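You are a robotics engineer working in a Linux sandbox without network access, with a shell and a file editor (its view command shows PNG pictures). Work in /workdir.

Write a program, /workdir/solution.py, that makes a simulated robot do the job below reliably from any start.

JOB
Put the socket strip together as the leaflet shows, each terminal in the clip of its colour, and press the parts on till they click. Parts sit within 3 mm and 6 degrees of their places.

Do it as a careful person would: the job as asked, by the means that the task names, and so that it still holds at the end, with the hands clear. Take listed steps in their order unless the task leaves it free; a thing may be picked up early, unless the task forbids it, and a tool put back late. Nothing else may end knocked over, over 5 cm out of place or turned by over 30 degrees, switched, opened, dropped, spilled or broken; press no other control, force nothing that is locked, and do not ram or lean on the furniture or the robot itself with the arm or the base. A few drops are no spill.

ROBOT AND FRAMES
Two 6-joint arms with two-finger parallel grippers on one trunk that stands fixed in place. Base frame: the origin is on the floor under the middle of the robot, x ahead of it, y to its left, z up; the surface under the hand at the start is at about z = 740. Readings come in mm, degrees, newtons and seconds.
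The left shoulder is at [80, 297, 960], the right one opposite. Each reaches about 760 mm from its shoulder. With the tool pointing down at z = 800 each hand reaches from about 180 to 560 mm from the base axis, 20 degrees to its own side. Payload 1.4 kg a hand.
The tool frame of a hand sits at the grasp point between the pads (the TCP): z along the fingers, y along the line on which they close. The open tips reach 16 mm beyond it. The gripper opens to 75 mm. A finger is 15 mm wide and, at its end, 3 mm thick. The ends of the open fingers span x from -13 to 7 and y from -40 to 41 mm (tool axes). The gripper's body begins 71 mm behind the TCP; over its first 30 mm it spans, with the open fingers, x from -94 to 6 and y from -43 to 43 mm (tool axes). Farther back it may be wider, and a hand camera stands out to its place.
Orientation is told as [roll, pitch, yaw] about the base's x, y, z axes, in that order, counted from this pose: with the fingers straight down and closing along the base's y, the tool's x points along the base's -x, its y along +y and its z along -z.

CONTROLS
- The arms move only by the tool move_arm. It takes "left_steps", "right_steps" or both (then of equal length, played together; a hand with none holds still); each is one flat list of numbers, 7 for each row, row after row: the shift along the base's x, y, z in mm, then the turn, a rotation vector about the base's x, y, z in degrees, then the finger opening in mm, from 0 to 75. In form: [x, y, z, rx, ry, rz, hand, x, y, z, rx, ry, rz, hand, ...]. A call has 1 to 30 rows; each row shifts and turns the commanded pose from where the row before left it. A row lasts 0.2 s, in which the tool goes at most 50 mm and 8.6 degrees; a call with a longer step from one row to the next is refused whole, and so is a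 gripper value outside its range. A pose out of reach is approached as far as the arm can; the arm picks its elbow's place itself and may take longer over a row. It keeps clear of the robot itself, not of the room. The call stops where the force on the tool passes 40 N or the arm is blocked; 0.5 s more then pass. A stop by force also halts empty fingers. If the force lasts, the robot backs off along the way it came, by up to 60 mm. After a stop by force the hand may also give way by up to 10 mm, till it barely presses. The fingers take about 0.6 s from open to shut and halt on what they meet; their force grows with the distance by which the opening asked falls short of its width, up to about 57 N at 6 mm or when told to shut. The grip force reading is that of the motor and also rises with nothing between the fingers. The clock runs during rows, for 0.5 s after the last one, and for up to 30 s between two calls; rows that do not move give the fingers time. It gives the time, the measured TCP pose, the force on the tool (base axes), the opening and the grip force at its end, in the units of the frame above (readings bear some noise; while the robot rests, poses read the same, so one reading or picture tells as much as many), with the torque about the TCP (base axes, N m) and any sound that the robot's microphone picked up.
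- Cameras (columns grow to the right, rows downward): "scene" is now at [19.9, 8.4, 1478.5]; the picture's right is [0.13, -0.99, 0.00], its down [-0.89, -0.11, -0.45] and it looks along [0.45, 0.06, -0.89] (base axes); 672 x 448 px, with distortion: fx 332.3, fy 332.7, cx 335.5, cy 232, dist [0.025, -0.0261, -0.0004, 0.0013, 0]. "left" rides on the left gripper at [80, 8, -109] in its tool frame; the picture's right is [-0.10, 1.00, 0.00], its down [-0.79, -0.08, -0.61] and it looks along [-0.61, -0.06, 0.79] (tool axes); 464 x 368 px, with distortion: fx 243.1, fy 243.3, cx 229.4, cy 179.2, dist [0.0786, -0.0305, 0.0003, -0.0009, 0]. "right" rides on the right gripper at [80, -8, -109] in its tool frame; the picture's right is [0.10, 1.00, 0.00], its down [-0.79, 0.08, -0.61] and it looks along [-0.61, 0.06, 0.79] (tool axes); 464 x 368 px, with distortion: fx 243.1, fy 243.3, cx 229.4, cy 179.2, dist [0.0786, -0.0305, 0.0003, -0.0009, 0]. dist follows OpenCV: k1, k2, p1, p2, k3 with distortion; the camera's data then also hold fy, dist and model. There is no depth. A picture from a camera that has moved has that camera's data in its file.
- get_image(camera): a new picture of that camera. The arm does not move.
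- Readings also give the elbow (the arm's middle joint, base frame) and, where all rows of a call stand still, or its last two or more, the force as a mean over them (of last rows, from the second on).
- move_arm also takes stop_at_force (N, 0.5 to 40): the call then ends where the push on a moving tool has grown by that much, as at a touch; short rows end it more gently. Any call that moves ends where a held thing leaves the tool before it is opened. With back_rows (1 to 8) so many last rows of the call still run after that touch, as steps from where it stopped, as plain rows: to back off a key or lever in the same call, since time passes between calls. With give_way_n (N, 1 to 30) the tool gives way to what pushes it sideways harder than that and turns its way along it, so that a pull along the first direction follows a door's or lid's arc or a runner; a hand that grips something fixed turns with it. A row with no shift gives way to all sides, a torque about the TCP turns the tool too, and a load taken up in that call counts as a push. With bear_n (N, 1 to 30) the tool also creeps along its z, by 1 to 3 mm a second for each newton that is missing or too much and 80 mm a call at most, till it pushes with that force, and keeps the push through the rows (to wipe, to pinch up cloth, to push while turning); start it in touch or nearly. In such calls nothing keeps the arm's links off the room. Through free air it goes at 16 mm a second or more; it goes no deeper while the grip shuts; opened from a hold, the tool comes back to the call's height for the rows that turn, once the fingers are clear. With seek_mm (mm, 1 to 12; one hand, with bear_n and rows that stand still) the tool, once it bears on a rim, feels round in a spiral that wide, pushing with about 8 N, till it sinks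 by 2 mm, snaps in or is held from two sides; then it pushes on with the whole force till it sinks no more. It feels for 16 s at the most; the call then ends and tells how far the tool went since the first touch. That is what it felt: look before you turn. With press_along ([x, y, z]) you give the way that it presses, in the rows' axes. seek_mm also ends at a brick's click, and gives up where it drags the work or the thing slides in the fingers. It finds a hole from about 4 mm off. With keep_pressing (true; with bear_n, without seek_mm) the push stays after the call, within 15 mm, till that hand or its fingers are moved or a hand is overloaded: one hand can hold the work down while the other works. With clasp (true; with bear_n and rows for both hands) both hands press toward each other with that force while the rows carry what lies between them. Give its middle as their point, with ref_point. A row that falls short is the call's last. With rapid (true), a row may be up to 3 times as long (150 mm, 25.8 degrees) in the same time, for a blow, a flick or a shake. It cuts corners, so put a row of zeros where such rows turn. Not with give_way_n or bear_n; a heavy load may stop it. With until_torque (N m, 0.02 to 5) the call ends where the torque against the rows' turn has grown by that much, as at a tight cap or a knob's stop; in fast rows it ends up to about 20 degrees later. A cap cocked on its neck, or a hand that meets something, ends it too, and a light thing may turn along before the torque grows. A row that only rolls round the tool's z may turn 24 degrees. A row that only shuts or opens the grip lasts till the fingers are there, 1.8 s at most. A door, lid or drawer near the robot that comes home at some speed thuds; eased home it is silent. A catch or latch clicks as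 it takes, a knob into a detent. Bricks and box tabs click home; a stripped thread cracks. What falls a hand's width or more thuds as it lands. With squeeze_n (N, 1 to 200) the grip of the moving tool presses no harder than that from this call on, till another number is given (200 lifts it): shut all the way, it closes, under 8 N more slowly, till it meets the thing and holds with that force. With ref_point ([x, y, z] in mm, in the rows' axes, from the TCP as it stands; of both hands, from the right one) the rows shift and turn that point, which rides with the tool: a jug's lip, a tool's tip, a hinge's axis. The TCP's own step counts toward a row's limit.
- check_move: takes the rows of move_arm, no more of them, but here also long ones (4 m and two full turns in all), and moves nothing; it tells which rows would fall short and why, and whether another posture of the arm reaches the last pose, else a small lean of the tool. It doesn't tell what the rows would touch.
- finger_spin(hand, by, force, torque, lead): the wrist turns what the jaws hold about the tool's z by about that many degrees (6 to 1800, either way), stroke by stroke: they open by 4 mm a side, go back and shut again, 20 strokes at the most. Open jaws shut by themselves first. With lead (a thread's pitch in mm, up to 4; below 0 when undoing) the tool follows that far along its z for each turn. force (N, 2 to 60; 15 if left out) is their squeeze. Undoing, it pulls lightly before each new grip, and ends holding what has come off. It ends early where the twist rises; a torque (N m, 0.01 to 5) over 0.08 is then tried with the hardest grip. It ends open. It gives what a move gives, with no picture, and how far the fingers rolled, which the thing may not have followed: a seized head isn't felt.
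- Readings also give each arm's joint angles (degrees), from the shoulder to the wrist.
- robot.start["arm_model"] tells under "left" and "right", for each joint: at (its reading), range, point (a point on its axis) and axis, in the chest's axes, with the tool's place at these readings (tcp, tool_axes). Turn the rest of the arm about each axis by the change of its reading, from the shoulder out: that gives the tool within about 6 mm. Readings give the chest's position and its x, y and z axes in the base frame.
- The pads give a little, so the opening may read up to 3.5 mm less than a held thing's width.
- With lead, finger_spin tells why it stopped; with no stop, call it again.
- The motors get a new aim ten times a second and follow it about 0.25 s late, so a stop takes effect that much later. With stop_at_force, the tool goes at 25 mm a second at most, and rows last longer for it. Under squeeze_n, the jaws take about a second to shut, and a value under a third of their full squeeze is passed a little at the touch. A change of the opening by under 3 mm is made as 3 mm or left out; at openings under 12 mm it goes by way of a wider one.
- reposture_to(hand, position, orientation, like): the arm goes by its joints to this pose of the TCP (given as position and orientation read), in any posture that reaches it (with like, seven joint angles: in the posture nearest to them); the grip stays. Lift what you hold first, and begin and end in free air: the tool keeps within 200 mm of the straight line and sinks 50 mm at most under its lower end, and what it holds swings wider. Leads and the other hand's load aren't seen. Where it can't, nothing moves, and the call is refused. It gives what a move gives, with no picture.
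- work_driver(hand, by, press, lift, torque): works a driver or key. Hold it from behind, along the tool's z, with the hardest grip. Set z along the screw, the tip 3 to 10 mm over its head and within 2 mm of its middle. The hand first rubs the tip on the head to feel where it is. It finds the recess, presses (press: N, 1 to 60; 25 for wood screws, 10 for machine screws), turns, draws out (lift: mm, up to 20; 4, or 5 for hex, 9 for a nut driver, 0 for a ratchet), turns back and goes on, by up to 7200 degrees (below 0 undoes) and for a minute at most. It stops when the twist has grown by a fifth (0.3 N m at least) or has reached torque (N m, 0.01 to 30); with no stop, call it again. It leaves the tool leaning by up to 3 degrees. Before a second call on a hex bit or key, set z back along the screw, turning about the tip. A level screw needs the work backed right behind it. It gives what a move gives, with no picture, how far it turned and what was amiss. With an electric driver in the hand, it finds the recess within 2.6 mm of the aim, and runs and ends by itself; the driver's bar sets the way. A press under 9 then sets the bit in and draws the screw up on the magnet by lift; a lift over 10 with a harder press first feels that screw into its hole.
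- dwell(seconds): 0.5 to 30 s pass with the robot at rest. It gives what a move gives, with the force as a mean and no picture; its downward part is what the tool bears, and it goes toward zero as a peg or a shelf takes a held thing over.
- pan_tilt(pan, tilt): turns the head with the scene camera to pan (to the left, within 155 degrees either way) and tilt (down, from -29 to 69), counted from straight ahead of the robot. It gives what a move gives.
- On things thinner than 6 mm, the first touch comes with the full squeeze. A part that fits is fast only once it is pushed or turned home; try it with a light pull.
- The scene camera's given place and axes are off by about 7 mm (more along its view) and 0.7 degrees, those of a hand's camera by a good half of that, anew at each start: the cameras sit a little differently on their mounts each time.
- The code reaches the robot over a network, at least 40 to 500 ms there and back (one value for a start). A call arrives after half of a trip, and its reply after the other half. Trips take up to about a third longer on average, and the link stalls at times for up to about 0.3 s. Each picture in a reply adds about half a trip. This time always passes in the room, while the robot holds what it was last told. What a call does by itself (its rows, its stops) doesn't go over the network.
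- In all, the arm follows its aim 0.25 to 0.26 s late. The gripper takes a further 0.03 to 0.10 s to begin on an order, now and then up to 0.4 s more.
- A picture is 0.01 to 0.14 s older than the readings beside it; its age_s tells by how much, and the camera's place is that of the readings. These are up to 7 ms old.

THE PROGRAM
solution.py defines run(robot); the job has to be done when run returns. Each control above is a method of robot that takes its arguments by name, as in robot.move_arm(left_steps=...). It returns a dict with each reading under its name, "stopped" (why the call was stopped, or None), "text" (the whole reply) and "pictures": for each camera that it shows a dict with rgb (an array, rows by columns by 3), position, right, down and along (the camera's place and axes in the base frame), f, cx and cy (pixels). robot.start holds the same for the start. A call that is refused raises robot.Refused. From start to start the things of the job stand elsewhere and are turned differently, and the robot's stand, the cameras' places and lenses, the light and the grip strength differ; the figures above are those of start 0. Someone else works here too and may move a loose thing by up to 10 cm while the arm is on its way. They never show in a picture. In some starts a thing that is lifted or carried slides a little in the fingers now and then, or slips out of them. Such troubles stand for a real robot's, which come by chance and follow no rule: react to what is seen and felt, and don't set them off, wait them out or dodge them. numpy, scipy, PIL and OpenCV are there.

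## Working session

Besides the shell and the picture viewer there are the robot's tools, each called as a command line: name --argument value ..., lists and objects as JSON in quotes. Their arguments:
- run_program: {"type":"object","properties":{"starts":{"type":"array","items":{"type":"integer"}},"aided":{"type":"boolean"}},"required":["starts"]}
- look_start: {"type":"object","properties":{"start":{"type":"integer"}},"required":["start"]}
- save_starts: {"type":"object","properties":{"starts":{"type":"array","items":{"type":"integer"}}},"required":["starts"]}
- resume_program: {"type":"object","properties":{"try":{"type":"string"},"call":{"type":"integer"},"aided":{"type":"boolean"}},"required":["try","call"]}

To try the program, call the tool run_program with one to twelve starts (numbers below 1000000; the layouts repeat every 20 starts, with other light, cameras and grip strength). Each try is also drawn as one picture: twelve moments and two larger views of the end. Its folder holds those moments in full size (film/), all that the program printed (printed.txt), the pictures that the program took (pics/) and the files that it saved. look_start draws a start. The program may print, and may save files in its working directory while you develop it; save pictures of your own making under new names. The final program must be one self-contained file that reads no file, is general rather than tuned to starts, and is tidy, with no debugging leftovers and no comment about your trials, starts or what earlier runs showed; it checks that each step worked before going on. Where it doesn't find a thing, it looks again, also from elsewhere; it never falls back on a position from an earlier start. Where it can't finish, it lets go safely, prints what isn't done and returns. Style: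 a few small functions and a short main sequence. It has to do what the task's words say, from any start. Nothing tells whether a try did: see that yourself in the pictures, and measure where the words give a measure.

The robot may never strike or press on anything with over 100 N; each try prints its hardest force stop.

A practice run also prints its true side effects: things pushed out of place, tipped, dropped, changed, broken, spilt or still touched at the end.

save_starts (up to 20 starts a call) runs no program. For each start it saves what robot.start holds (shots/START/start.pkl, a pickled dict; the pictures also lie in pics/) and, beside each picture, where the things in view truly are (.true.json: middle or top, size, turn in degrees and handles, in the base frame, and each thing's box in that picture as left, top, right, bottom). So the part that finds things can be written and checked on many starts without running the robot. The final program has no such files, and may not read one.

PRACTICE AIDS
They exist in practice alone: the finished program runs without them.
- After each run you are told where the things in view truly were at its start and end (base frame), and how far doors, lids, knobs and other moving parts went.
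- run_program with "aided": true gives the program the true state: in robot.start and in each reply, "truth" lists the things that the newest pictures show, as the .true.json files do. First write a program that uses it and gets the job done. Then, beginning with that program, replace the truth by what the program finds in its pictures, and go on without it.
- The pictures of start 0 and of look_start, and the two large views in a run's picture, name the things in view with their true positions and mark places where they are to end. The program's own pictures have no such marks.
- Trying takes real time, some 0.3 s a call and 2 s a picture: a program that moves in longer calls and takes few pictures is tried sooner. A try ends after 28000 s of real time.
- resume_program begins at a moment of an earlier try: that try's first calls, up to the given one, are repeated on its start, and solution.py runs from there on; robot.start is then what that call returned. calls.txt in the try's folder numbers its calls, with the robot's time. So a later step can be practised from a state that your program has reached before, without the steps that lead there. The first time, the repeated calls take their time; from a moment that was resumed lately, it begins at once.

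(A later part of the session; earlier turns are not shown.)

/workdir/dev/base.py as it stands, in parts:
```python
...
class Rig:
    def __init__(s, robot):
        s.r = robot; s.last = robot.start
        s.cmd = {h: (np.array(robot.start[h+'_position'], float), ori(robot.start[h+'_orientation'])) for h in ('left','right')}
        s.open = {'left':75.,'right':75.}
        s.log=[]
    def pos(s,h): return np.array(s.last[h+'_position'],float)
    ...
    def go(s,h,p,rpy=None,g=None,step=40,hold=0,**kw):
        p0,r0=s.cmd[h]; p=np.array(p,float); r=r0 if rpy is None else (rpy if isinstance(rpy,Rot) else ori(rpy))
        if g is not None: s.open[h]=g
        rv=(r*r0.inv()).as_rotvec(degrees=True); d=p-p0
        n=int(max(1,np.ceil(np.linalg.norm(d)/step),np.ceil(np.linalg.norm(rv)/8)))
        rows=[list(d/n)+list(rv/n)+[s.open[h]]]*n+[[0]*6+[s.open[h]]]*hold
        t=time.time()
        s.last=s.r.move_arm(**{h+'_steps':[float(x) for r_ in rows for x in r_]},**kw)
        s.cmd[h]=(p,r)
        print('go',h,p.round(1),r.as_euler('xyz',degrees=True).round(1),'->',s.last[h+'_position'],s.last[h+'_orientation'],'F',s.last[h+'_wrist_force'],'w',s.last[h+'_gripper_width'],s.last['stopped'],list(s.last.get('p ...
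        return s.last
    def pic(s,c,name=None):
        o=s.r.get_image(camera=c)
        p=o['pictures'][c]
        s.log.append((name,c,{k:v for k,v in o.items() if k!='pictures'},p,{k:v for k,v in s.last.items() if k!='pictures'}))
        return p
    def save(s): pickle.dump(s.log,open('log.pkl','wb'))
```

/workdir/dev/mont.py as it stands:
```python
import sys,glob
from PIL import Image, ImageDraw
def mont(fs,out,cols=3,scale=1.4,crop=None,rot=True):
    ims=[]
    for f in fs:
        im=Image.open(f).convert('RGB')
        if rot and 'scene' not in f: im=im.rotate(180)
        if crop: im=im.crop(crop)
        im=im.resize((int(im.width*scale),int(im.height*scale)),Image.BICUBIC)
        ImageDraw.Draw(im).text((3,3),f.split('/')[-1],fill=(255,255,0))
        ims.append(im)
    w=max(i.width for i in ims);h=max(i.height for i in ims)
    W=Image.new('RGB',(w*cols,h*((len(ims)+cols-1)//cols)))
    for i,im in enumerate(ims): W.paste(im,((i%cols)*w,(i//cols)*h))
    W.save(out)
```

run_program --starts '[0]'

```text
start 0: the program ran to its end; ended at 54 s after 40 calls; force stops 0; side effects: none; picture: runs/004_start0/film.png
truly, at the start (base frame, mm): socket housing middle [400.0, 121.0, 759.0], turned -65.0 degrees; cable grommet middle [358.0, 449.0, 756.0], turned -80.0 degrees; cable grommet middle [374.0, 360.0, 756.0], turned -80.0 degrees; brown terminal middle [309.0, 323.0, 752.0], turned -80.0 degrees; green terminal middle [285.0, 461.0, 752.0], turned -80.0 degrees; blue terminal middle [297.0, 392.0, 752.0], turned -80.0 degrees; carrier frame middle [469.0, 422.0, 751.0], turned -80.0 degrees; socket module middle [376.0, -86.0, 759.0], turned -93.0 degrees; socket module middle [366.0, -246.0, 759.0], turned -93.0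 degrees; switch module middle [371.0, -166.0, 757.0], turned -93.0 degrees; switch rocker middle [294.0, -121.0, 750.0], turned -93.0 degrees; switch rocker middle [289.0, -201.0, 750.0], turned -93.0 degrees; cover frame middle [466.0, -171.0, 750.0], turned -93.0 degrees; green module tray middle [391.0, -167.0, 746.0], turned -93.0 degrees; green terminal tray middle [395.0, 410.0, 746.0], turned -80.0 degrees; socket leaflet middle [680.0, 110.0, 873.0], turned -90.0 degrees
truly, at the end (base frame, mm): socket housing middle [400.0, 121.0, 759.0], turned -65.0 degrees; cable grommet middle [358.0, 449.0, 756.0], turned -80.0 degrees; cable grommet middle [374.0, 360.0, 756.0], turned -80.0 degrees; brown terminal middle [309.0, 323.0, 752.0], turned -80.0 degrees; green terminal middle [285.0, 461.0, 752.0], turned -80.0 degrees; blue terminal middle [297.0, 392.0, 752.0], turned -80.0 degrees; carrier frame middle [469.0, 422.0, 751.0], turned -80.0 degrees; socket module middle [376.0, -86.0, 759.0], turned -93.0 degrees; socket module middle [366.0, -246.0, 759.0], turned -93.0 degrees; switch module middle [371.0, -166.0, 757.0], turned -93.0 degrees; switch rocker middle [294.0, -121.0, 750.0], turned -93.0 degrees; switch rocker middle [289.0, -201.0, 750.0], turned -93.0 degrees; cover frame middle [466.0, -171.0, 750.0], turned -93.0 degrees; socket leaflet middle [680.0, 110.0, 873.0], turned -90.0 degrees; green terminal tray middle [395.0, 410.0, 746.0], turned -80.0 degrees; green module tray middle [391.0, -167.0, 746.0], turned -93.0 degrees
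.  0. 25.] -> [428.8, 130.4, 818.0] [-0.4, -0.7, 24.0] F [-1.4, -0.5, 2.0] w 74.9 None [] t 6.4
go left [463.4 150.6 810. ] [ 0.  0. 25.] -> [464.5, 150.4, 814.9] [-0.3, -0.7, 25.6] F [-6.7, 1.3, 0.3] w 74.9 None [] t 7.7
go left [418.8 114.2 815. ] [  0.   0. -20.] -> [418.1, 115.4, 806.7] [0.3, 1.3, -19.0] F [6.6, -2.0, -0.1] w 74.9 None [] t 10.0
go left [395.8 130.1 810. ] [  0.   0. -65.] -> [394.9, 133.1, 802.8] [-0.9, 1.5, -64.1] F [4.5, -2.0, -2.1] w 74.9 None [] t 12.3
go left [429.6  57.6 810. ] [  0.   0. -65.] -> [428.2, 56.1, 813.7] [0.4, -0.7, -65.7] F [-6.0, 4.8, 0.3] w 74.9 None [] t 13.8
go left [403.5 140.7 815. ] [ 0.  0. 80.] -> [400.4, 141.1, 808.5] [1.3, -0.3, 78.9] F [3.8, -3.2, -0.9] w 74.9 None [] t 18.7
go left [350. 392. 860.] [ 0.  0. 10.] -> [344.3, 390.6, 851.2] [0.6, 1.6, 10.9] F [0.8, -0.8, -3.0] w 74.9 None [] t 21.4
go left [320. 395. 785.] [ 0.  0. 10.] -> [322.6, 395.0, 790.4] [0.7, -0.5, 10.0] F [0.1, -0.7, 2.0] w 74.9 None [] t 23.1
go left [400. 410. 800.] [ 0.  0. 10.] -> [399.1, 415.2, 805.7] [0.8, -0.9, 9.7] F [-4.4, -0.8, 2.3] w 74.9 None [] t 24.8
go left [490. 425. 800.] [ 0.  0. 10.] -> [491.7, 429.5, 808.5] [0.7, -0.9, 9.6] F [-8.0, -1.8, 0.5] w 74.9 None [] t 26.5
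go left [366. 440. 795.] [ 0.  0. 80.] -> [362.0, 438.9, 789.1] [1.3, 0.6, 79.2] F [3.1, 1.7, -2.8] w 74.9 None [] t 29.4
go left [366. 330. 795.] [  0.   0. -60.] -> [364.2, 331.9, 789.9] [-1.2, 0.7, -59.1] F [3.7, -0.6, -1.9] w 74.9 None [] t 34.0
go left [470. 400. 795.] [  0.   0. -70.] -> [470.7, 398.8, 801.4] [0.9, -0.1, -69.7] F [-5.0, -1.0, 0.5] w 74.9 None [] t 35.9
go left [400. 400. 850.] [ 0.  0. 10.] -> [402.5, 400.3, 843.9] [0.2, 0.4, 8.8] F [4.6, 1.6, -0.8] w 74.9 None [] t 39.0
go left [340. 400. 800.] [ -0. -35.  10.] -> [337.6, 399.9, 796.0] [-0.1, -33.6, 10.2] F [2.0, -1.2, -1.0] w 74.9 None [] t 41.0
go left [400. 410. 810.] [ -0. -35.  10.] -> [400.7, 413.7, 814.1] [0.2, -36.1, 9.2] F [-2.6, -0.8, 1.2] w 74.9 None [] t 42.5
go left [490. 425. 805.] [ -0. -35.  10.] -> [490.9, 427.7, 811.0] [0.1, -36.1, 9.3] F [-4.2, -0.4, 0.7] w 74.9 None [] t 44.2
go left [380. 420. 810.] [  0. -35. -70.] -> [380.5, 420.0, 813.5] [0.4, -34.4, -70.3] F [-2.9, -3.0, 0.3] w 74.9 None [] t 47.4
go left [400. 200. 830.] [  0. -35. -65.] -> [395.5, 199.0, 824.8] [-1.5, -34.5, -65.1] F [2.5, -0.6, -1.5] w 74.9 None [] t 49.7
go left [390. 120. 830.] [  0. -35.  25.] -> [387.7, 120.7, 831.6] [-0.7, -34.8, 24.7] F [-2.6, 3.6, 0.4] w 74.9 None [] t 53.2
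```

```bash
cd /workdir; ls runs; python3 -c "
import sys,glob; sys.path.insert(0,'dev')
from mont import mont
fs=sorted(glob.glob('runs/004_start0/pics/*.png'))[3:]
mont(fs[:6],'pics/m0.png',2,2,(0,100,464,368))
mont(fs[6:12],'pics/m1.png',2,2,(0,100,464,368))
mont(fs[12:18],'pics/m2.png',2,2,(0,100,464,368))
"
```

```text
002_start0
003_start0
004_start0
```

View /workdir/pics/m0.png

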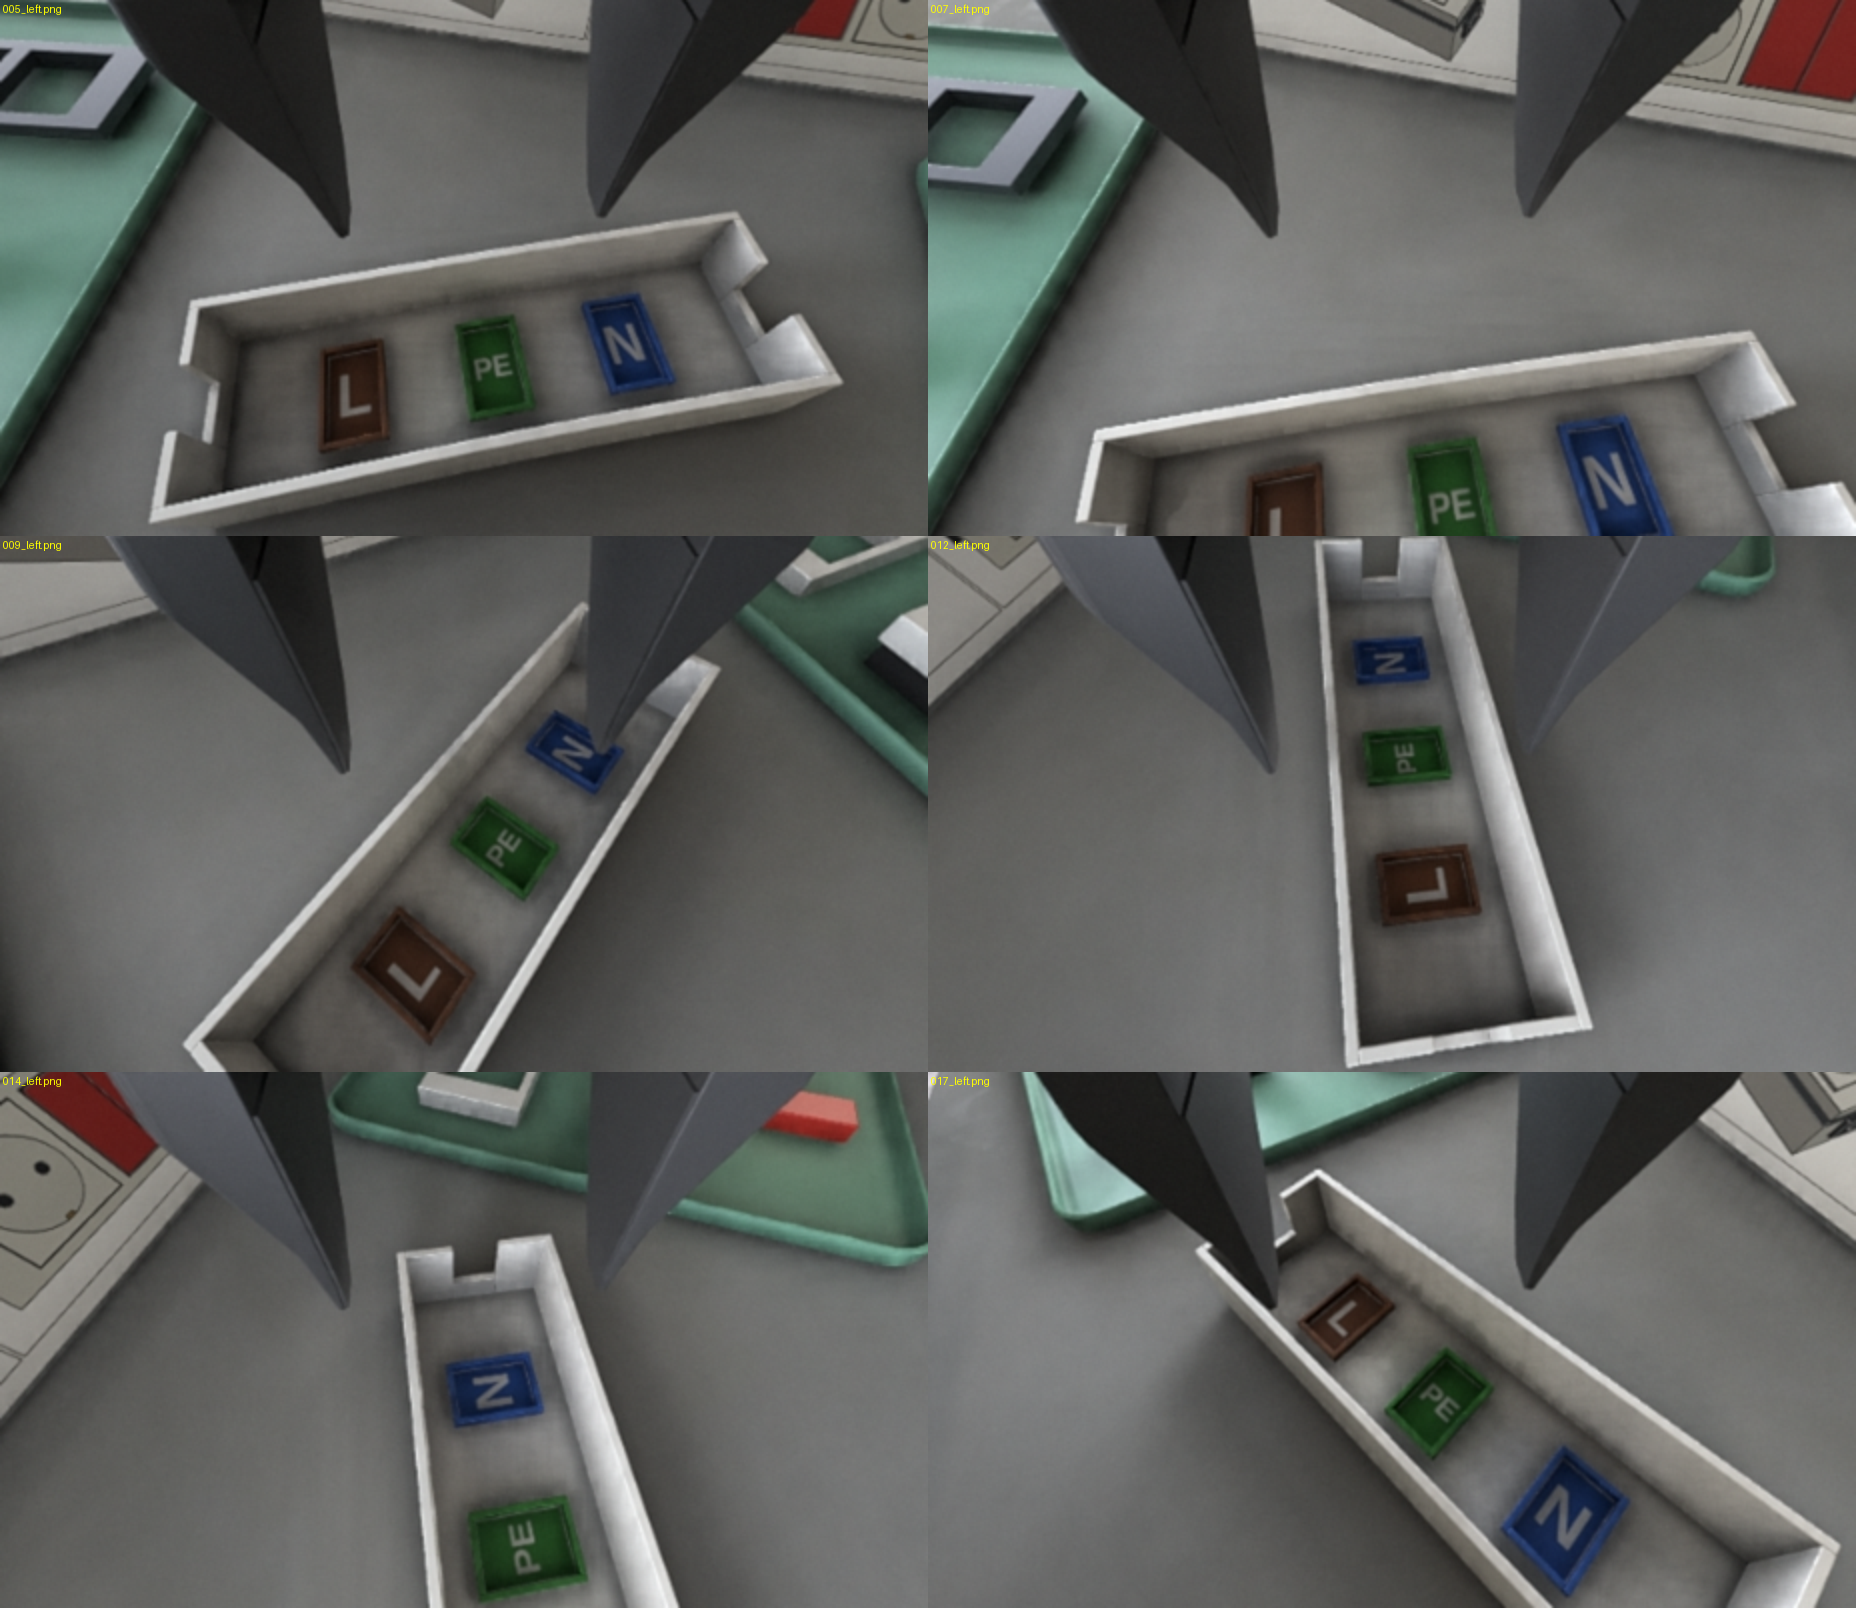

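View /workdir/pics/m1.png

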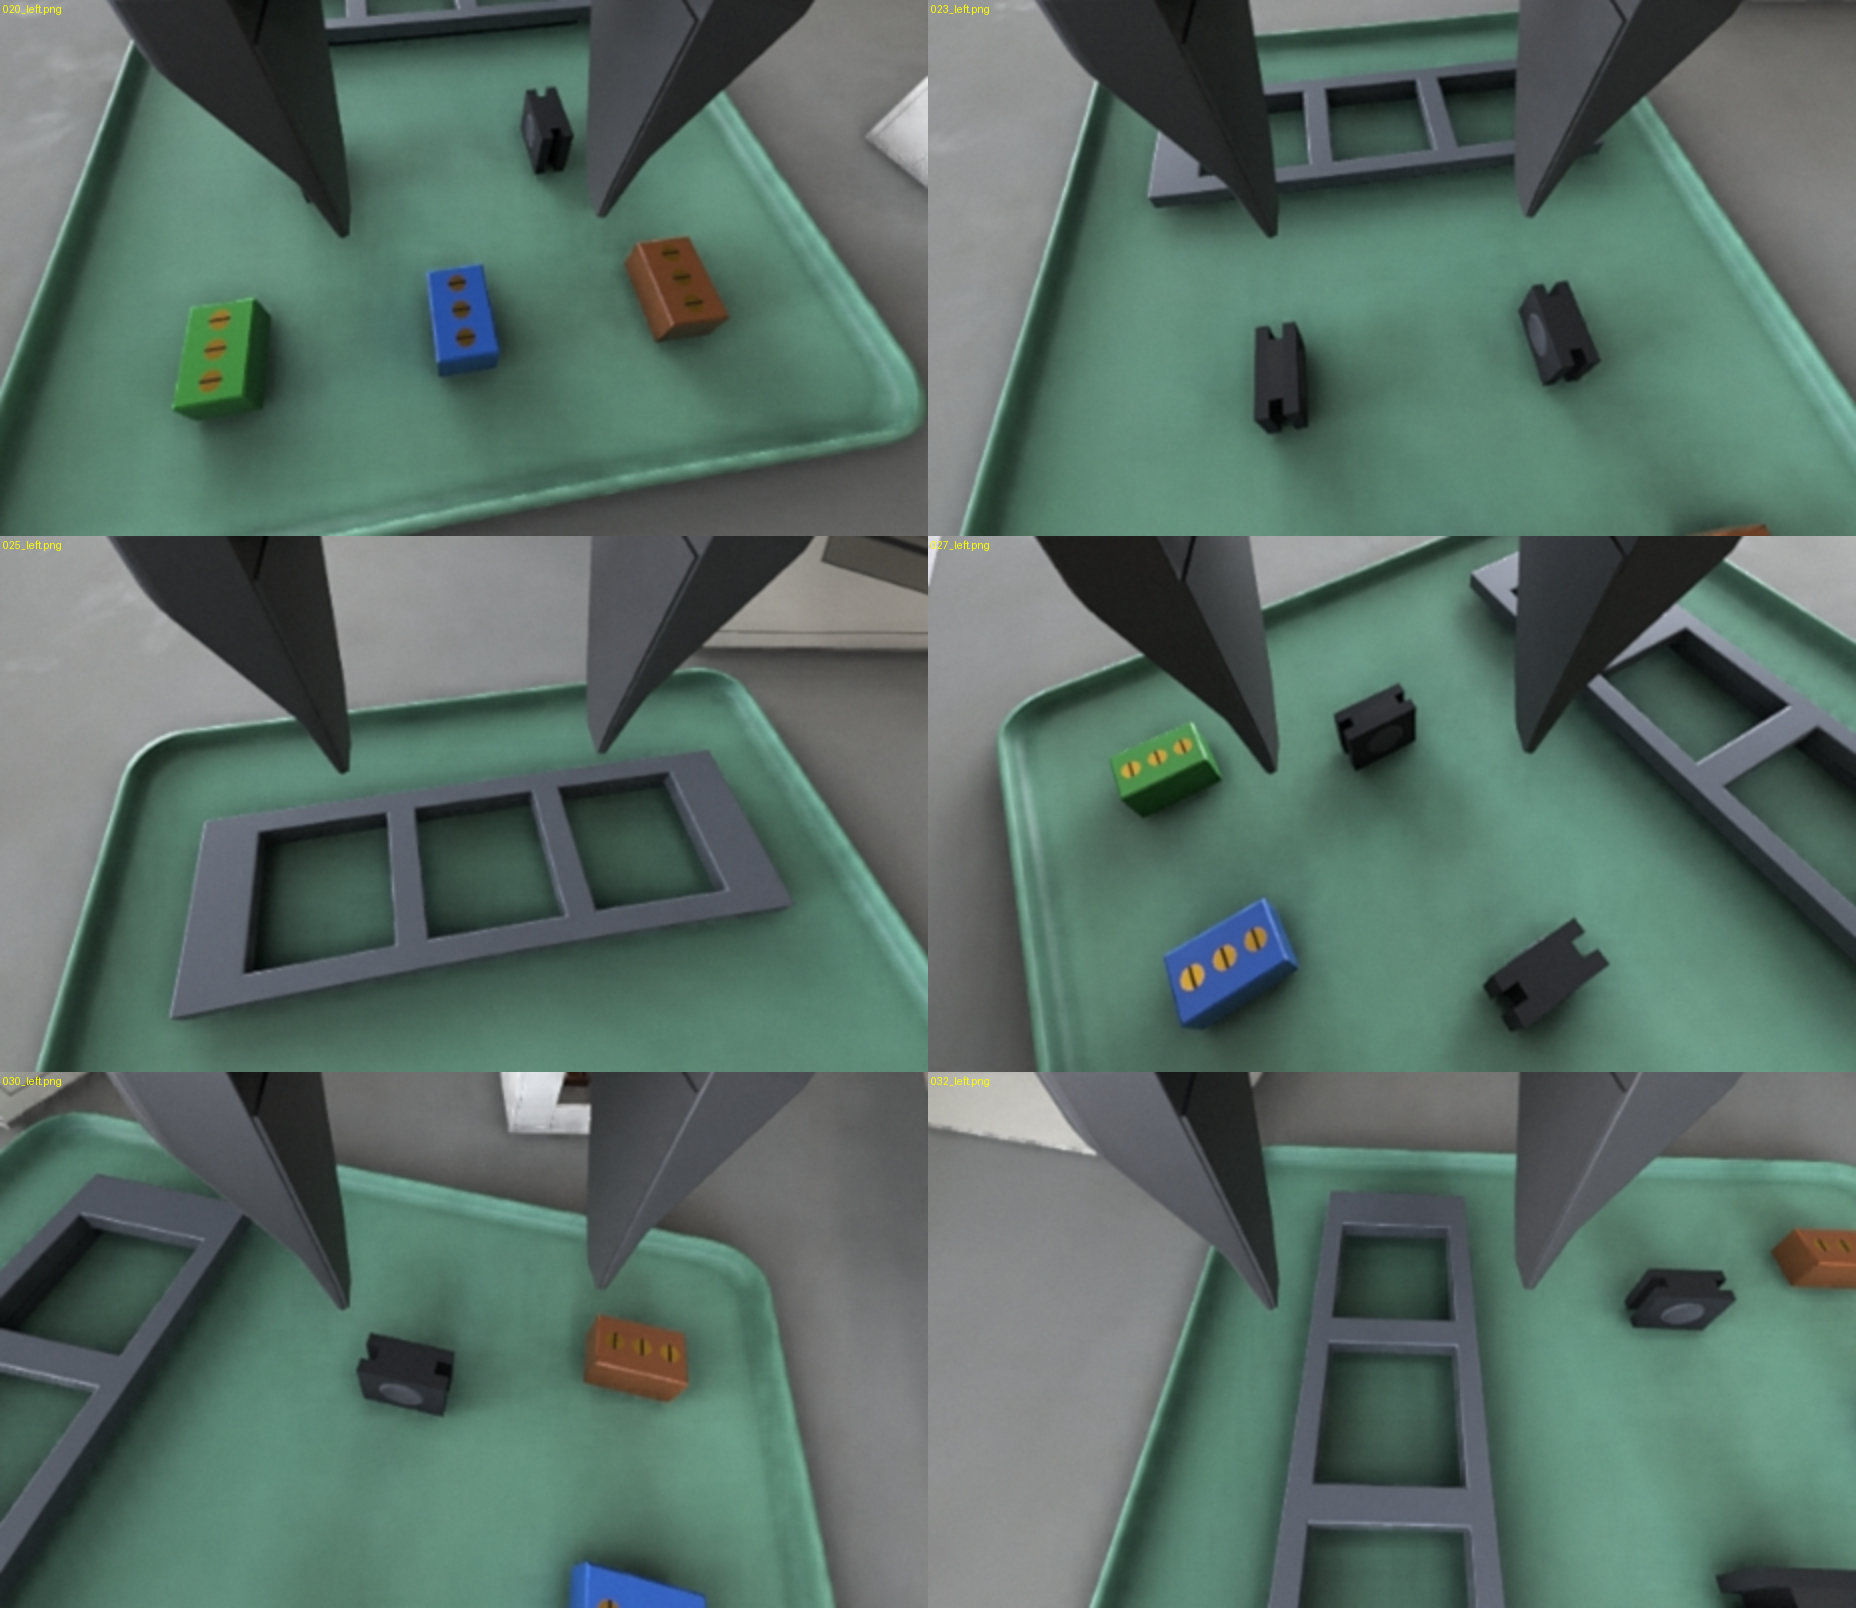

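View /workdir/pics/m2.png

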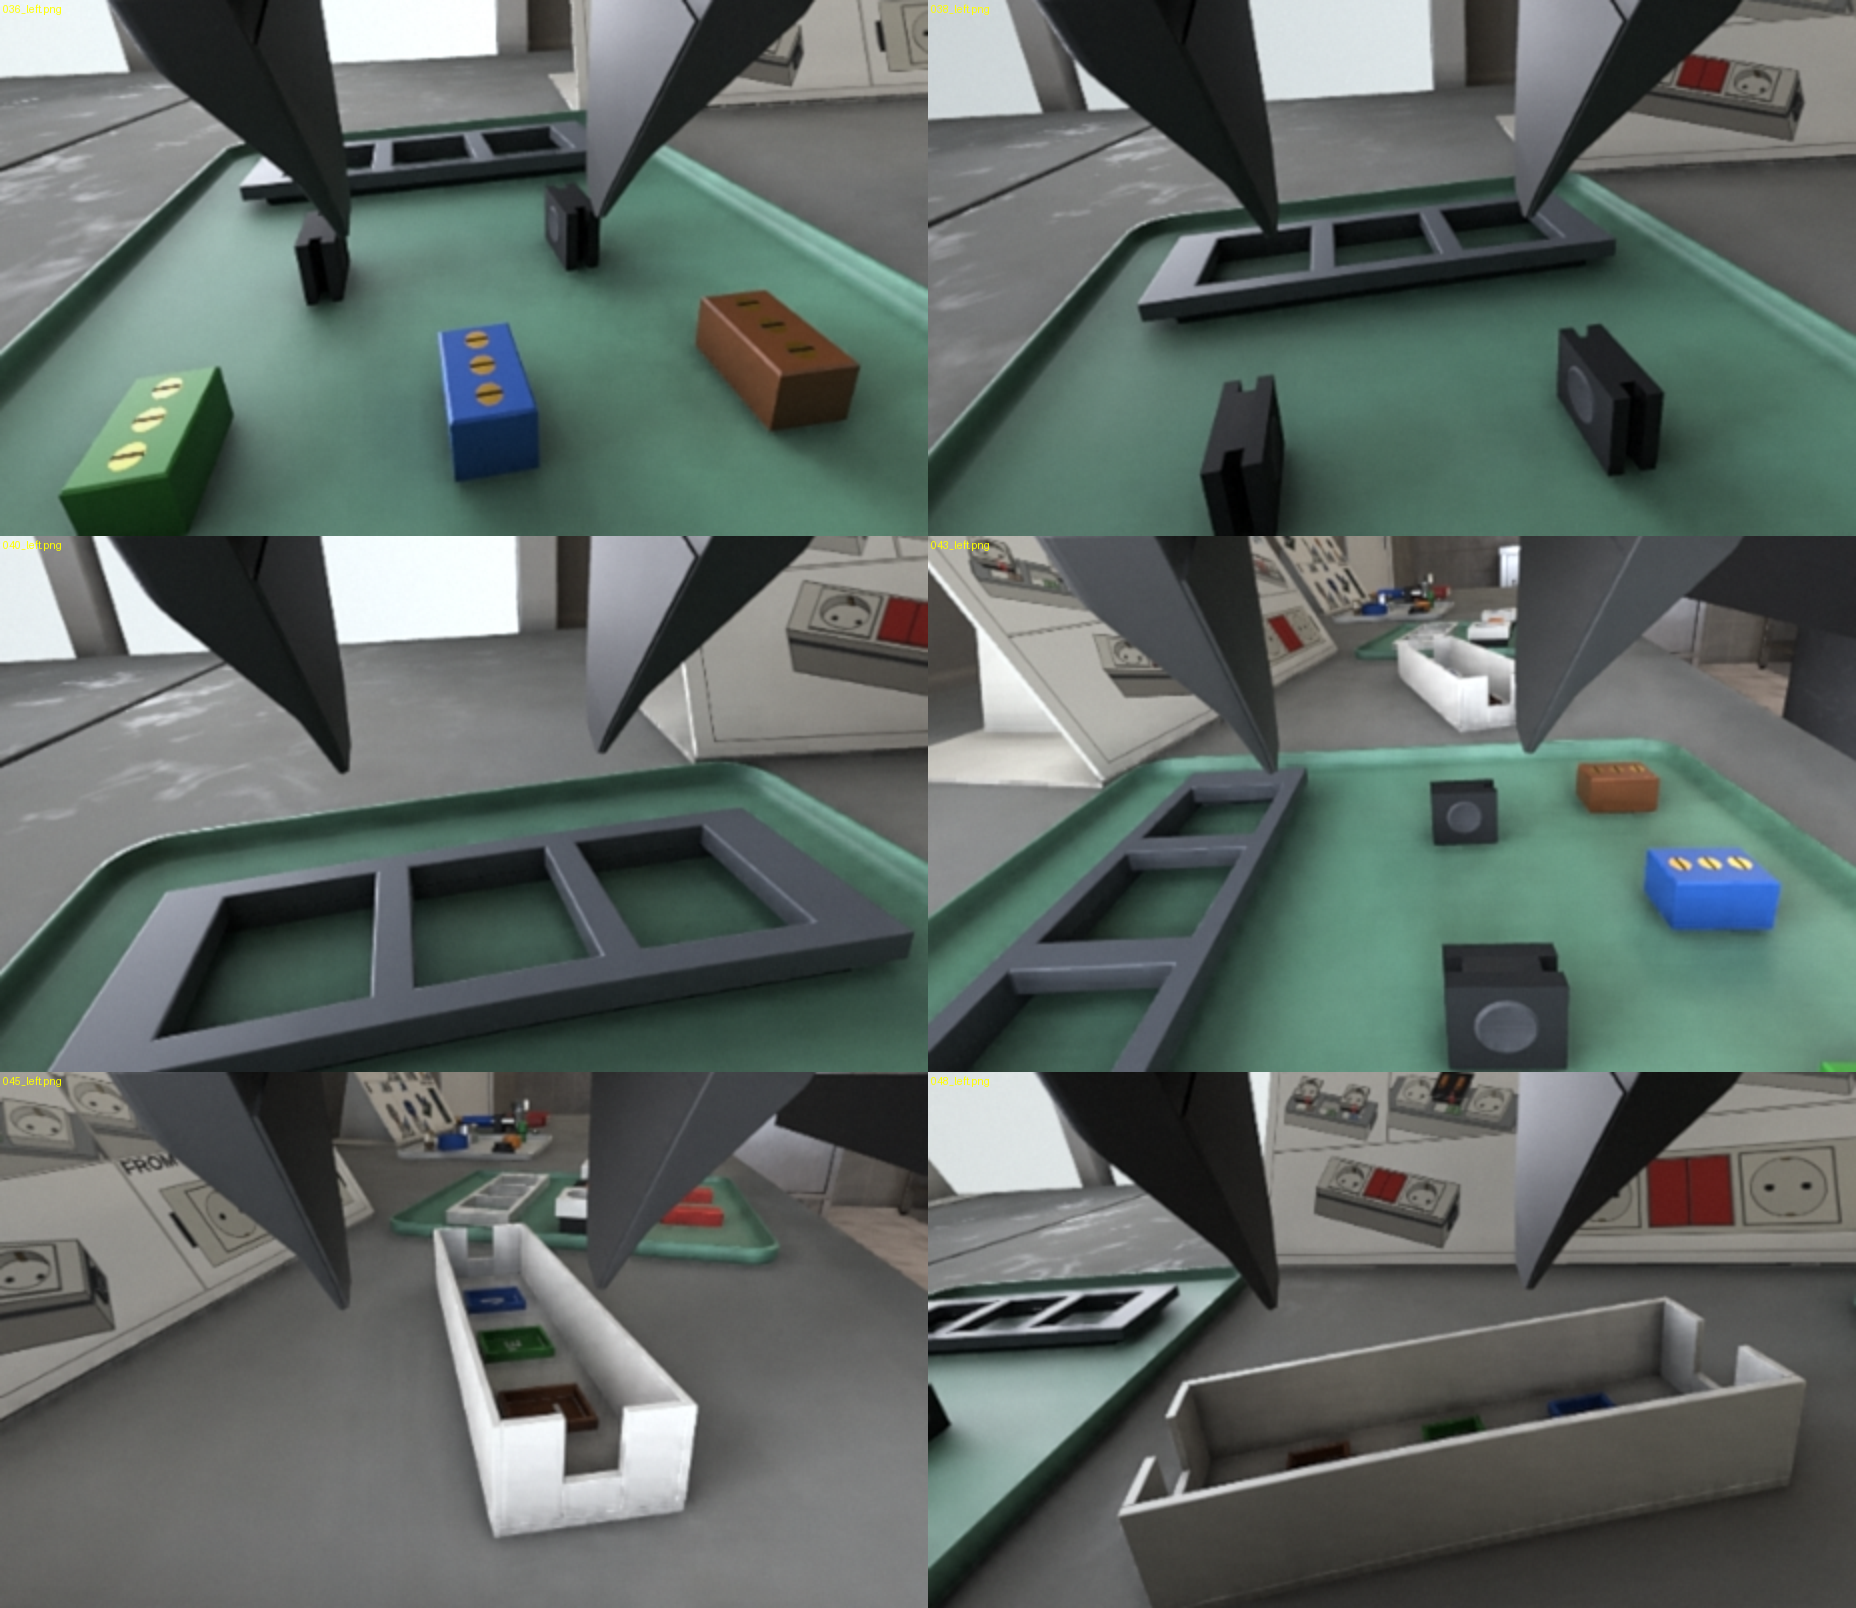

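```bash
cd /workdir; cat > dev/lay.py <<'EOF'
import json,numpy as np,pickle
def things(s):
    seen=set();L=[]
    for c in ['scene','left','right']:
        for t in json.load(open(f'/workdir/shots/{s}/pics/000_{c}.true.json'))['things']:
            k=(t['name'],tuple(t['centre']))
            if k not in seen: seen.add(k); L.append(t)
    return L
if __name__=='__main__':
  for s in range(20):
    L=things(s); st=pickle.load(open(f'/workdir/shots/{s}/start.pkl','rb'))
    d=lambda t,y: int(np.hypot(t['centre'][0]-60,t['centre'][1]-y))
    g=lambda n:[t for t in L if n in t['name'] and 'tray' not in t['name']]
    h=g('housing')[0]
    tr=[t for t in L if 'tray' in t['name'] and 'green' in t['name']]
    print(s,'H',[int(x) for x in h['centre'][:2]],int(h['yaw']),'L/R',d(h,300),d(h,-300),'| car',[(d(t,300),int(t['yaw']),t['tilt']) for t in g('carrier')],'grom',[(d(t,300),int(t['yaw'])) for t in g('grommet')],'term',[int(t['yaw']) for t in g('terminal')],'| mod',[(d(t,-300),int(t['yaw'])) for t in g('module')],'rock',[int(t['yaw']) for t in g('rocker')],'cov',[(d(t,-300),int(t['yaw']),t['tilt']) for t in g('cover')], st['left_position'],st['right_position'],st['head pan, tilt'])
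EOF
python3 dev/lay.py
python3 - <<'EOF'
import pickle,numpy as np
from scipy.spatial.transform import Rotation as Rot
st=pickle.load(open('/workdir/shots/0/start.pkl','rb'))
def fk(m,q):
    T=np.eye(4)
    for a,p,ax,x in zip(m['at'],m['point'],m['axis'],q):
        if np.linalg.norm(ax)==0: continue
        R=Rot.from_rotvec(np.array(ax)/np.linalg.norm(ax)*np.radians(x-a)).as_matrix()
        S=np.eye(4);S[:3,:3]=R;S[:3,3]=np.array(p)-R@p;T=T@S
    return T[:3,:3]@m['tcp']+T[:3,3]+st['chest position']
for l in pickle.load(open('/workdir/runs/004_start0/log.pkl','rb'))[::2]:
    r=l[4]; print(r['left_joint angles'],(fk(st['arm_model']['left'],r['left_joint angles'])-r['left_position']).round(1))
EOF
```

```text
0 H [400, 121] -65 L/R 384 541 | car [(426, -80, 0)] grom [(333, -80), (319, -80)] term [-80, -80, -80] | mod [(381, -93), (310, -93), (338, -93)] rock [-93, -93] cov [(426, -93, 0)] [296.7, 263.0, 960.6] [265.8, -54.4, 960.5] [7.3, 63.3]
1 H [427, 192] -81 L/R 382 613 | car [(485, -81, 0)] grom [(397, -81), (373, -81)] term [-81, -81, -81] | mod [(448, -84), (389, -84), (412, -84)] rock [-84, -84] cov [(501, -84, 0)] [290.2, 270.9, 960.5] [270.2, -18.8, 961.3] [11.1, 58.2]
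2 H [464, 19] -86 L/R 492 514 | car [(496, 58, 0)] grom [(401, -101), (385, -101)] term [-101, -101, -101] | mod [(428, -93), (408, -93), (411, -93)] rock [-93, -93] cov [(490, 92, 0)] [249.5, 106.0, 1019.5] [263.8, -460.2, 998.4] [4.9, 58.0]
3 H [503, 50] -59 L/R 508 564 | car [(525, -88, 0)] grom [(423, -88), (422, -88)] term [-88, -88, -88] | mod [(439, -99), (393, -99), (408, -99)] rock [-99, -99] cov [(500, -99, 0)] [306.7, 126.7, 961.5] [315.9, -103.5, 961.1] [7.8, 59.7]
4 H [459, 174] -64 L/R 418 619 | car [(520, -84, 0)] grom [(435, -84), (407, -84)] term [-84, -84, -84] | mod [(467, -90), (404, -90), (429, -90)] rock [-90, -90] cov [(517, -90, 0)] [296.4, 263.0, 997.4] [302.2, -391.5, 957.1] [17.6, 54.9]
5 H [431, -7] -76 L/R 481 472 | car [(464, -89, 0)] grom [(364, -89), (359, -89)] term [-89, -89, -89] | mod [(344, -76), (379, -76), (353, -76)] rock [-76, -76] cov [(446, -76, 0)] [301.1, 147.1, 962.0] [301.3, -142.1, 961.1] [4.6, 62.1]
6 H [475, -51] -76 L/R 543 483 | car [(521, -94, 0)] grom [(416, -94), (421, -94)] term [-94, -94, -94] | mod [(405, -84), (432, -84), (411, -84)] rock [-84, -84] cov [(505, -84, 0)] [280.3, 440.8, 1014.3] [302.8, -134.5, 1012.5] [-12.7, 61.8]
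7 H [437, 85] -95 L/R 433 538 | car [(456, -83, 0)] grom [(329, -85), (319, -85)] term [-85, -85, -85] | mod [(350, -83), (330, -83), (330, -83)] rock [-83, -83] cov [(425, -83, 0)] [320.7, 232.9, 993.1] [265.8, -43.7, 999.0] [14.5, 62.7]
8 H [462, 78] -112 L/R 459 551 | car [(500, -91, 0)] grom [(411, -91), (389, -91)] term [-91, -91, -91] | mod [(432, -88), (398, -88), (407, -88)] rock [-88, -88] cov [(500, -88, 0)] [349.2, 182.5, 960.8] [313.7, -106.4, 985.9] [7.9, 53.2]
9 H [441, 126] -91 L/R 418 571 | car [(398, -76, 0)] grom [(293, -88), (270, -88)] term [-88, -88, -88] | mod [(383, -92), (306, -92), (337, -92)] rock [-92, -92] cov [(423, -92, 0)] [327.4, 220.6, 960.8] [269.0, -14.1, 961.3] [19.1, 64.9]
10 H [432, 169] -79 L/R 394 598 | car [(448, -88, 0)] grom [(368, -88), (335, -88)] term [-88, -88, -88] | mod [(401, -93), (325, -93), (356, -93)] rock [-93, -93] cov [(441, -93, 0)] [293.1, 266.5, 991.2] [265.0, -51.5, 1003.4] [18.4, 63.2]
11 H [528, 155] -99 L/R 489 652 | car [(572, -76, 0)] grom [(471, -76), (467, -76)] term [-76, -76, -76] | mod [(551, -89), (496, -89), (519, -89)] rock [-89, -89] cov [(591, -88, 0)] [213.8, 513.5, 999.7] [297.1, -402.1, 958.3] [18.7, 48.3]
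12 H [471, 168] -122 L/R 431 622 | car [(515, -99, 0)] grom [(448, -99), (401, -99)] term [-99, -99, -99] | mod [(497, -100), (403, -100), (445, -100)] rock [-100, -100] cov [(525, -100, 0)] [288.3, 269.2, 1010.4] [302.3, -390.3, 957.8] [10.9, 60.4]
13 H [366, 173] -127 L/R 331 563 | car [(457, -89, 0)] grom [(384, -89), (343, -89)] term [-89, -89, -89] | mod [(404, -89), (341, -89), (366, -89)] rock [-89, -89] cov [(454, -89, 0)] [293.0, 267.1, 984.0] [267.0, -1.1, 983.0] [18.1, 59.5]
14 H [360, 55] -93 L/R 387 464 | car [(428, -89, 0)] grom [(330, -89), (323, -89)] term [-89, -89, -89] | mod [(354, -92), (297, -92), (317, -92)] rock [-92, -92] cov [(406, -92, 0)] [328.7, 222.4, 988.4] [260.8, -71.8, 984.3] [9.5, 62.9]
15 H [472, 41] -61 L/R 486 534 | car [(503, 79, 0)] grom [(396, -88), (390, -88)] term [-88, -88, -88] | mod [(425, -87), (406, -87), (408, -87)] rock [-87, -87] cov [(501, -87, 0)] [304.8, 130.1, 961.1] [274.1, -445.2, 957.5] [11.1, 47.8]
16 H [372, 61] -96 L/R 393 477 | car [(391, -85, 0)] grom [(289, -85), (291, -85)] term [-85, -85, -85] | mod [(369, -93), (320, -93), (336, -93)] rock [-93, -93] cov [(427, -93, 0)] [352.4, 177.6, 960.8] [320.6, -87.4, 961.0] [8.6, 62.9]
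17 H [412, 53] -74 L/R 430 498 | car [(438, -100, 0)] grom [(355, -100), (327, -100)] term [-100, -100, -100] | mod [(412, -95), (362, -95), (379, -95)] rock [-95, -95] cov [(470, -95, 0)] [326.9, 224.1, 959.5] [312.1, -113.1, 989.5] [5.9, 61.6]
18 H [493, 108] -98 L/R 473 594 | car [(530, -89, 0)] grom [(443, -89), (418, -89)] term [-89, -89, -89] | mod [(456, -89), (402, -89), (422, -89)] rock [-89, -89] cov [(512, -89, 0)] [315.8, 272.2, 1012.8] [291.9, -411.8, 958.0] [19.7, 60.8]
19 H [436, 167] -114 L/R 398 599 | car [(469, -93, 0)] grom [(402, -93), (355, -93)] term [-93, -93, -93] | mod [(429, -96), (348, -96), (382, -96)] rock [-96, -96] cov [(466, -96, 0)] [280.7, 278.9, 960.4] [270.2, -28.7, 961.3] [21.5, 62.5]
[20.4, 42.7, 0.0, 83.2, 53.3, 90.2, 44.4] [-0.2  0.2  0.1]
[26.5, 48.1, 0.0, 76.7, 56.6, 90.1, 7.5] [-0.5  0.1 -0.2]
[36.3, 53.3, 0.0, 65.0, 60.9, 90.0, -29.4] [-0.2  0.3 -0.1]
[-18.2, 25.1, 0.0, 120.4, 33.9, 90.7, -8.2] [-0.1  0.   0. ]
[-15.9, 57.7, 0.0, 57.8, 63.4, 90.6, -6.3] [0.1 0.3 0.2]
[1.0, 27.4, 0.0, 117.1, 36.8, 89.9, -58.1] [ 0.2 -0.2  0. ]
[-22.0, 6.3, 0.0, 150.5, -9.8, 83.5, -9.9] [ 0.   0.1 -0.2]
[-17.6, 29.2, 0.0, 113.8, 1.2, 85.1, -6.8] [-0.2 -0.6 -0.5]
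[8.4, 16.8, 0.0, 125.3, 18.6, 60.8, -52.1] [-0.1  0.  -0.4]
```

```bash
cd /workdir; python3 - <<'EOF'
s=open('dev/base.py').read()
s=s.replace("        s.cmd[h]=(p,r)\n","        s.cmd[h]=(p,r)\n        s.moves.append((h,p,r.as_matrix(),{k:v for k,v in s.last.items() if k not in('pictures','truth')}))\n")
s=s.replace("s.log=[]","s.log=[]; s.moves=[]").replace("pickle.dump(s.log,open('log.pkl','wb'))","pickle.dump(s.log,open('log.pkl','wb')); pickle.dump((s.moves,s.r.start['arm_model'],s.r.start['chest position']),open('moves.pkl','wb'))")
s=s.replace("        print('go'","        if 'reach' in s.last['text'] or s.last['stopped']: print('go'")
open('dev/base.py','w').write(s)
EOF
cat dev/base.py > solution.py; cat >> solution.py <<'EOF'
def run(robot):
    R=Rig(robot)
    R.go('right',[350,-30,850],[0,0,0],hold=2)
    R.go('left',[350,200,930],[0,-45,-90],hold=2)
    R.go('left',[350,110,915],[0,-45,-90],hold=2)
    R.pic('left'); R.pic('right')
    R.go('right',[350,-10,850],[0,0,0],g=0,hold=6)
    R.pic('left'); R.pic('right')
    R.go('right',[350,-20,850],[0,0,90],g=28,hold=4)
    R.pic('left'); R.pic('right')
    R.go('right',[350,-20,850],[0,0,45],g=48,hold=4)
    R.pic('left'); R.pic('right')
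    R.go('right',[280,-380,960],[0,0,0],g=75,hold=2)
    R.go('left',[420,150,900],[0,0,25],hold=2)
    c=np.array([425,135,830.])
    R.go('left',c,hold=2); R.pic('left')
    rng=np.random.default_rng(0)
    for ax in range(3):
        p=c.copy()
        for d in [2]*5+[-2]*10+[2]*5:
            p[ax]+=d; R.go('left',p,hold=1)
        R.pic('left')
    for i in range(40):
        R.go('left',c+rng.normal(0,6,3),np.array([0,0,25])+rng.normal(0,1.5,3),hold=1)
        if i%3==0: R.pic('left')
        if i%8==0: R.go('left',*R.cmd['left'],hold=5)
    R.save()
EOF
```

```text
(no output)
```

run_program --starts '[0]' --aided true

```text
start 0: the program ran to its end; ended at 132 s after 140 calls; force stops 0; side effects: none; picture: runs/005_start0/film.png
truly, at the start (base frame, mm): socket housing middle [400.0, 121.0, 759.0], turned -65.0 degrees; cable grommet middle [358.0, 449.0, 756.0], turned -80.0 degrees; cable grommet middle [374.0, 360.0, 756.0], turned -80.0 degrees; brown terminal middle [309.0, 323.0, 752.0], turned -80.0 degrees; green terminal middle [285.0, 461.0, 752.0], turned -80.0 degrees; blue terminal middle [297.0, 392.0, 752.0], turned -80.0 degrees; carrier frame middle [469.0, 422.0, 751.0], turned -80.0 degrees; socket module middle [376.0, -86.0, 759.0], turned -93.0 degrees; socket module middle [366.0, -246.0, 759.0], turned -93.0 degrees; switch module middle [371.0, -166.0, 757.0], turned -93.0 degrees; switch rocker middle [294.0, -121.0, 750.0], turned -93.0 degrees; switch rocker middle [289.0, -201.0, 750.0], turned -93.0 degrees; cover frame middle [466.0, -171.0, 750.0], turned -93.0 degrees; green module tray middle [391.0, -167.0, 746.0], turned -93.0 degrees; green terminal tray middle [395.0, 410.0, 746.0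], turned -80.0 degrees; socket leaflet middle [680.0, 110.0, 873.0], turned -90.0 degrees
truly, at the end (base frame, mm): socket housing middle [400.0, 121.0, 759.0], turned -65.0 degrees; cable grommet middle [374.0, 360.0, 756.0], turned -80.0 degrees; brown terminal middle [309.0, 323.0, 752.0], turned -80.0 degrees; blue terminal middle [297.0, 392.0, 752.0], turned -80.0 degrees; carrier frame middle [469.0, 422.0, 751.0], turned -80.0 degrees; socket module middle [376.0, -86.0, 759.0], turned -93.0 degrees; socket module middle [366.0, -246.0, 759.0], turned -93.0 degrees; switch module middle [371.0, -166.0, 757.0], turned -93.0 degrees; switch rocker middle [294.0, -121.0, 750.0], turned -93.0 degrees; switch rocker middle [289.0, -201.0, 750.0], turned -93.0 degrees; cover frame middle [466.0, -171.0, 750.0], turned -93.0 degrees; socket leaflet middle [680.0, 110.0, 873.0], turned -90.0 degrees; green terminal tray middle [395.0, 410.0, 746.0], turned -80.0 degrees; green module tray middle [391.0, -167.0, 746.0], turned -93.0 degrees; spray rose middle [540.0, -505.0, 754.0], turned -90.0 degrees; swirl ring middle [540.0, -580.0, 754.0], turned -90.0 degrees
go right [350. -20. 850.] [ 0.  0. 90.] -> [351.0, -14.8, 854.9] [-0.1, -0.7, 36.2] F [-5.5, -4.5, -0.4] w 28.2 None [] t 11.6
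```

```bash
cd /workdir; python3 -c "
import sys,glob; sys.path.insert(0,'dev')
from mont import mont
fs=sorted(glob.glob('runs/005_start0/pics/*.png'))[3:]
fs=[f for f in fs if 'left' in f][:4]
mont(fs,'pics/m0.png',2,2,(60,40,400,340))
"
```

```text
(no output)
```

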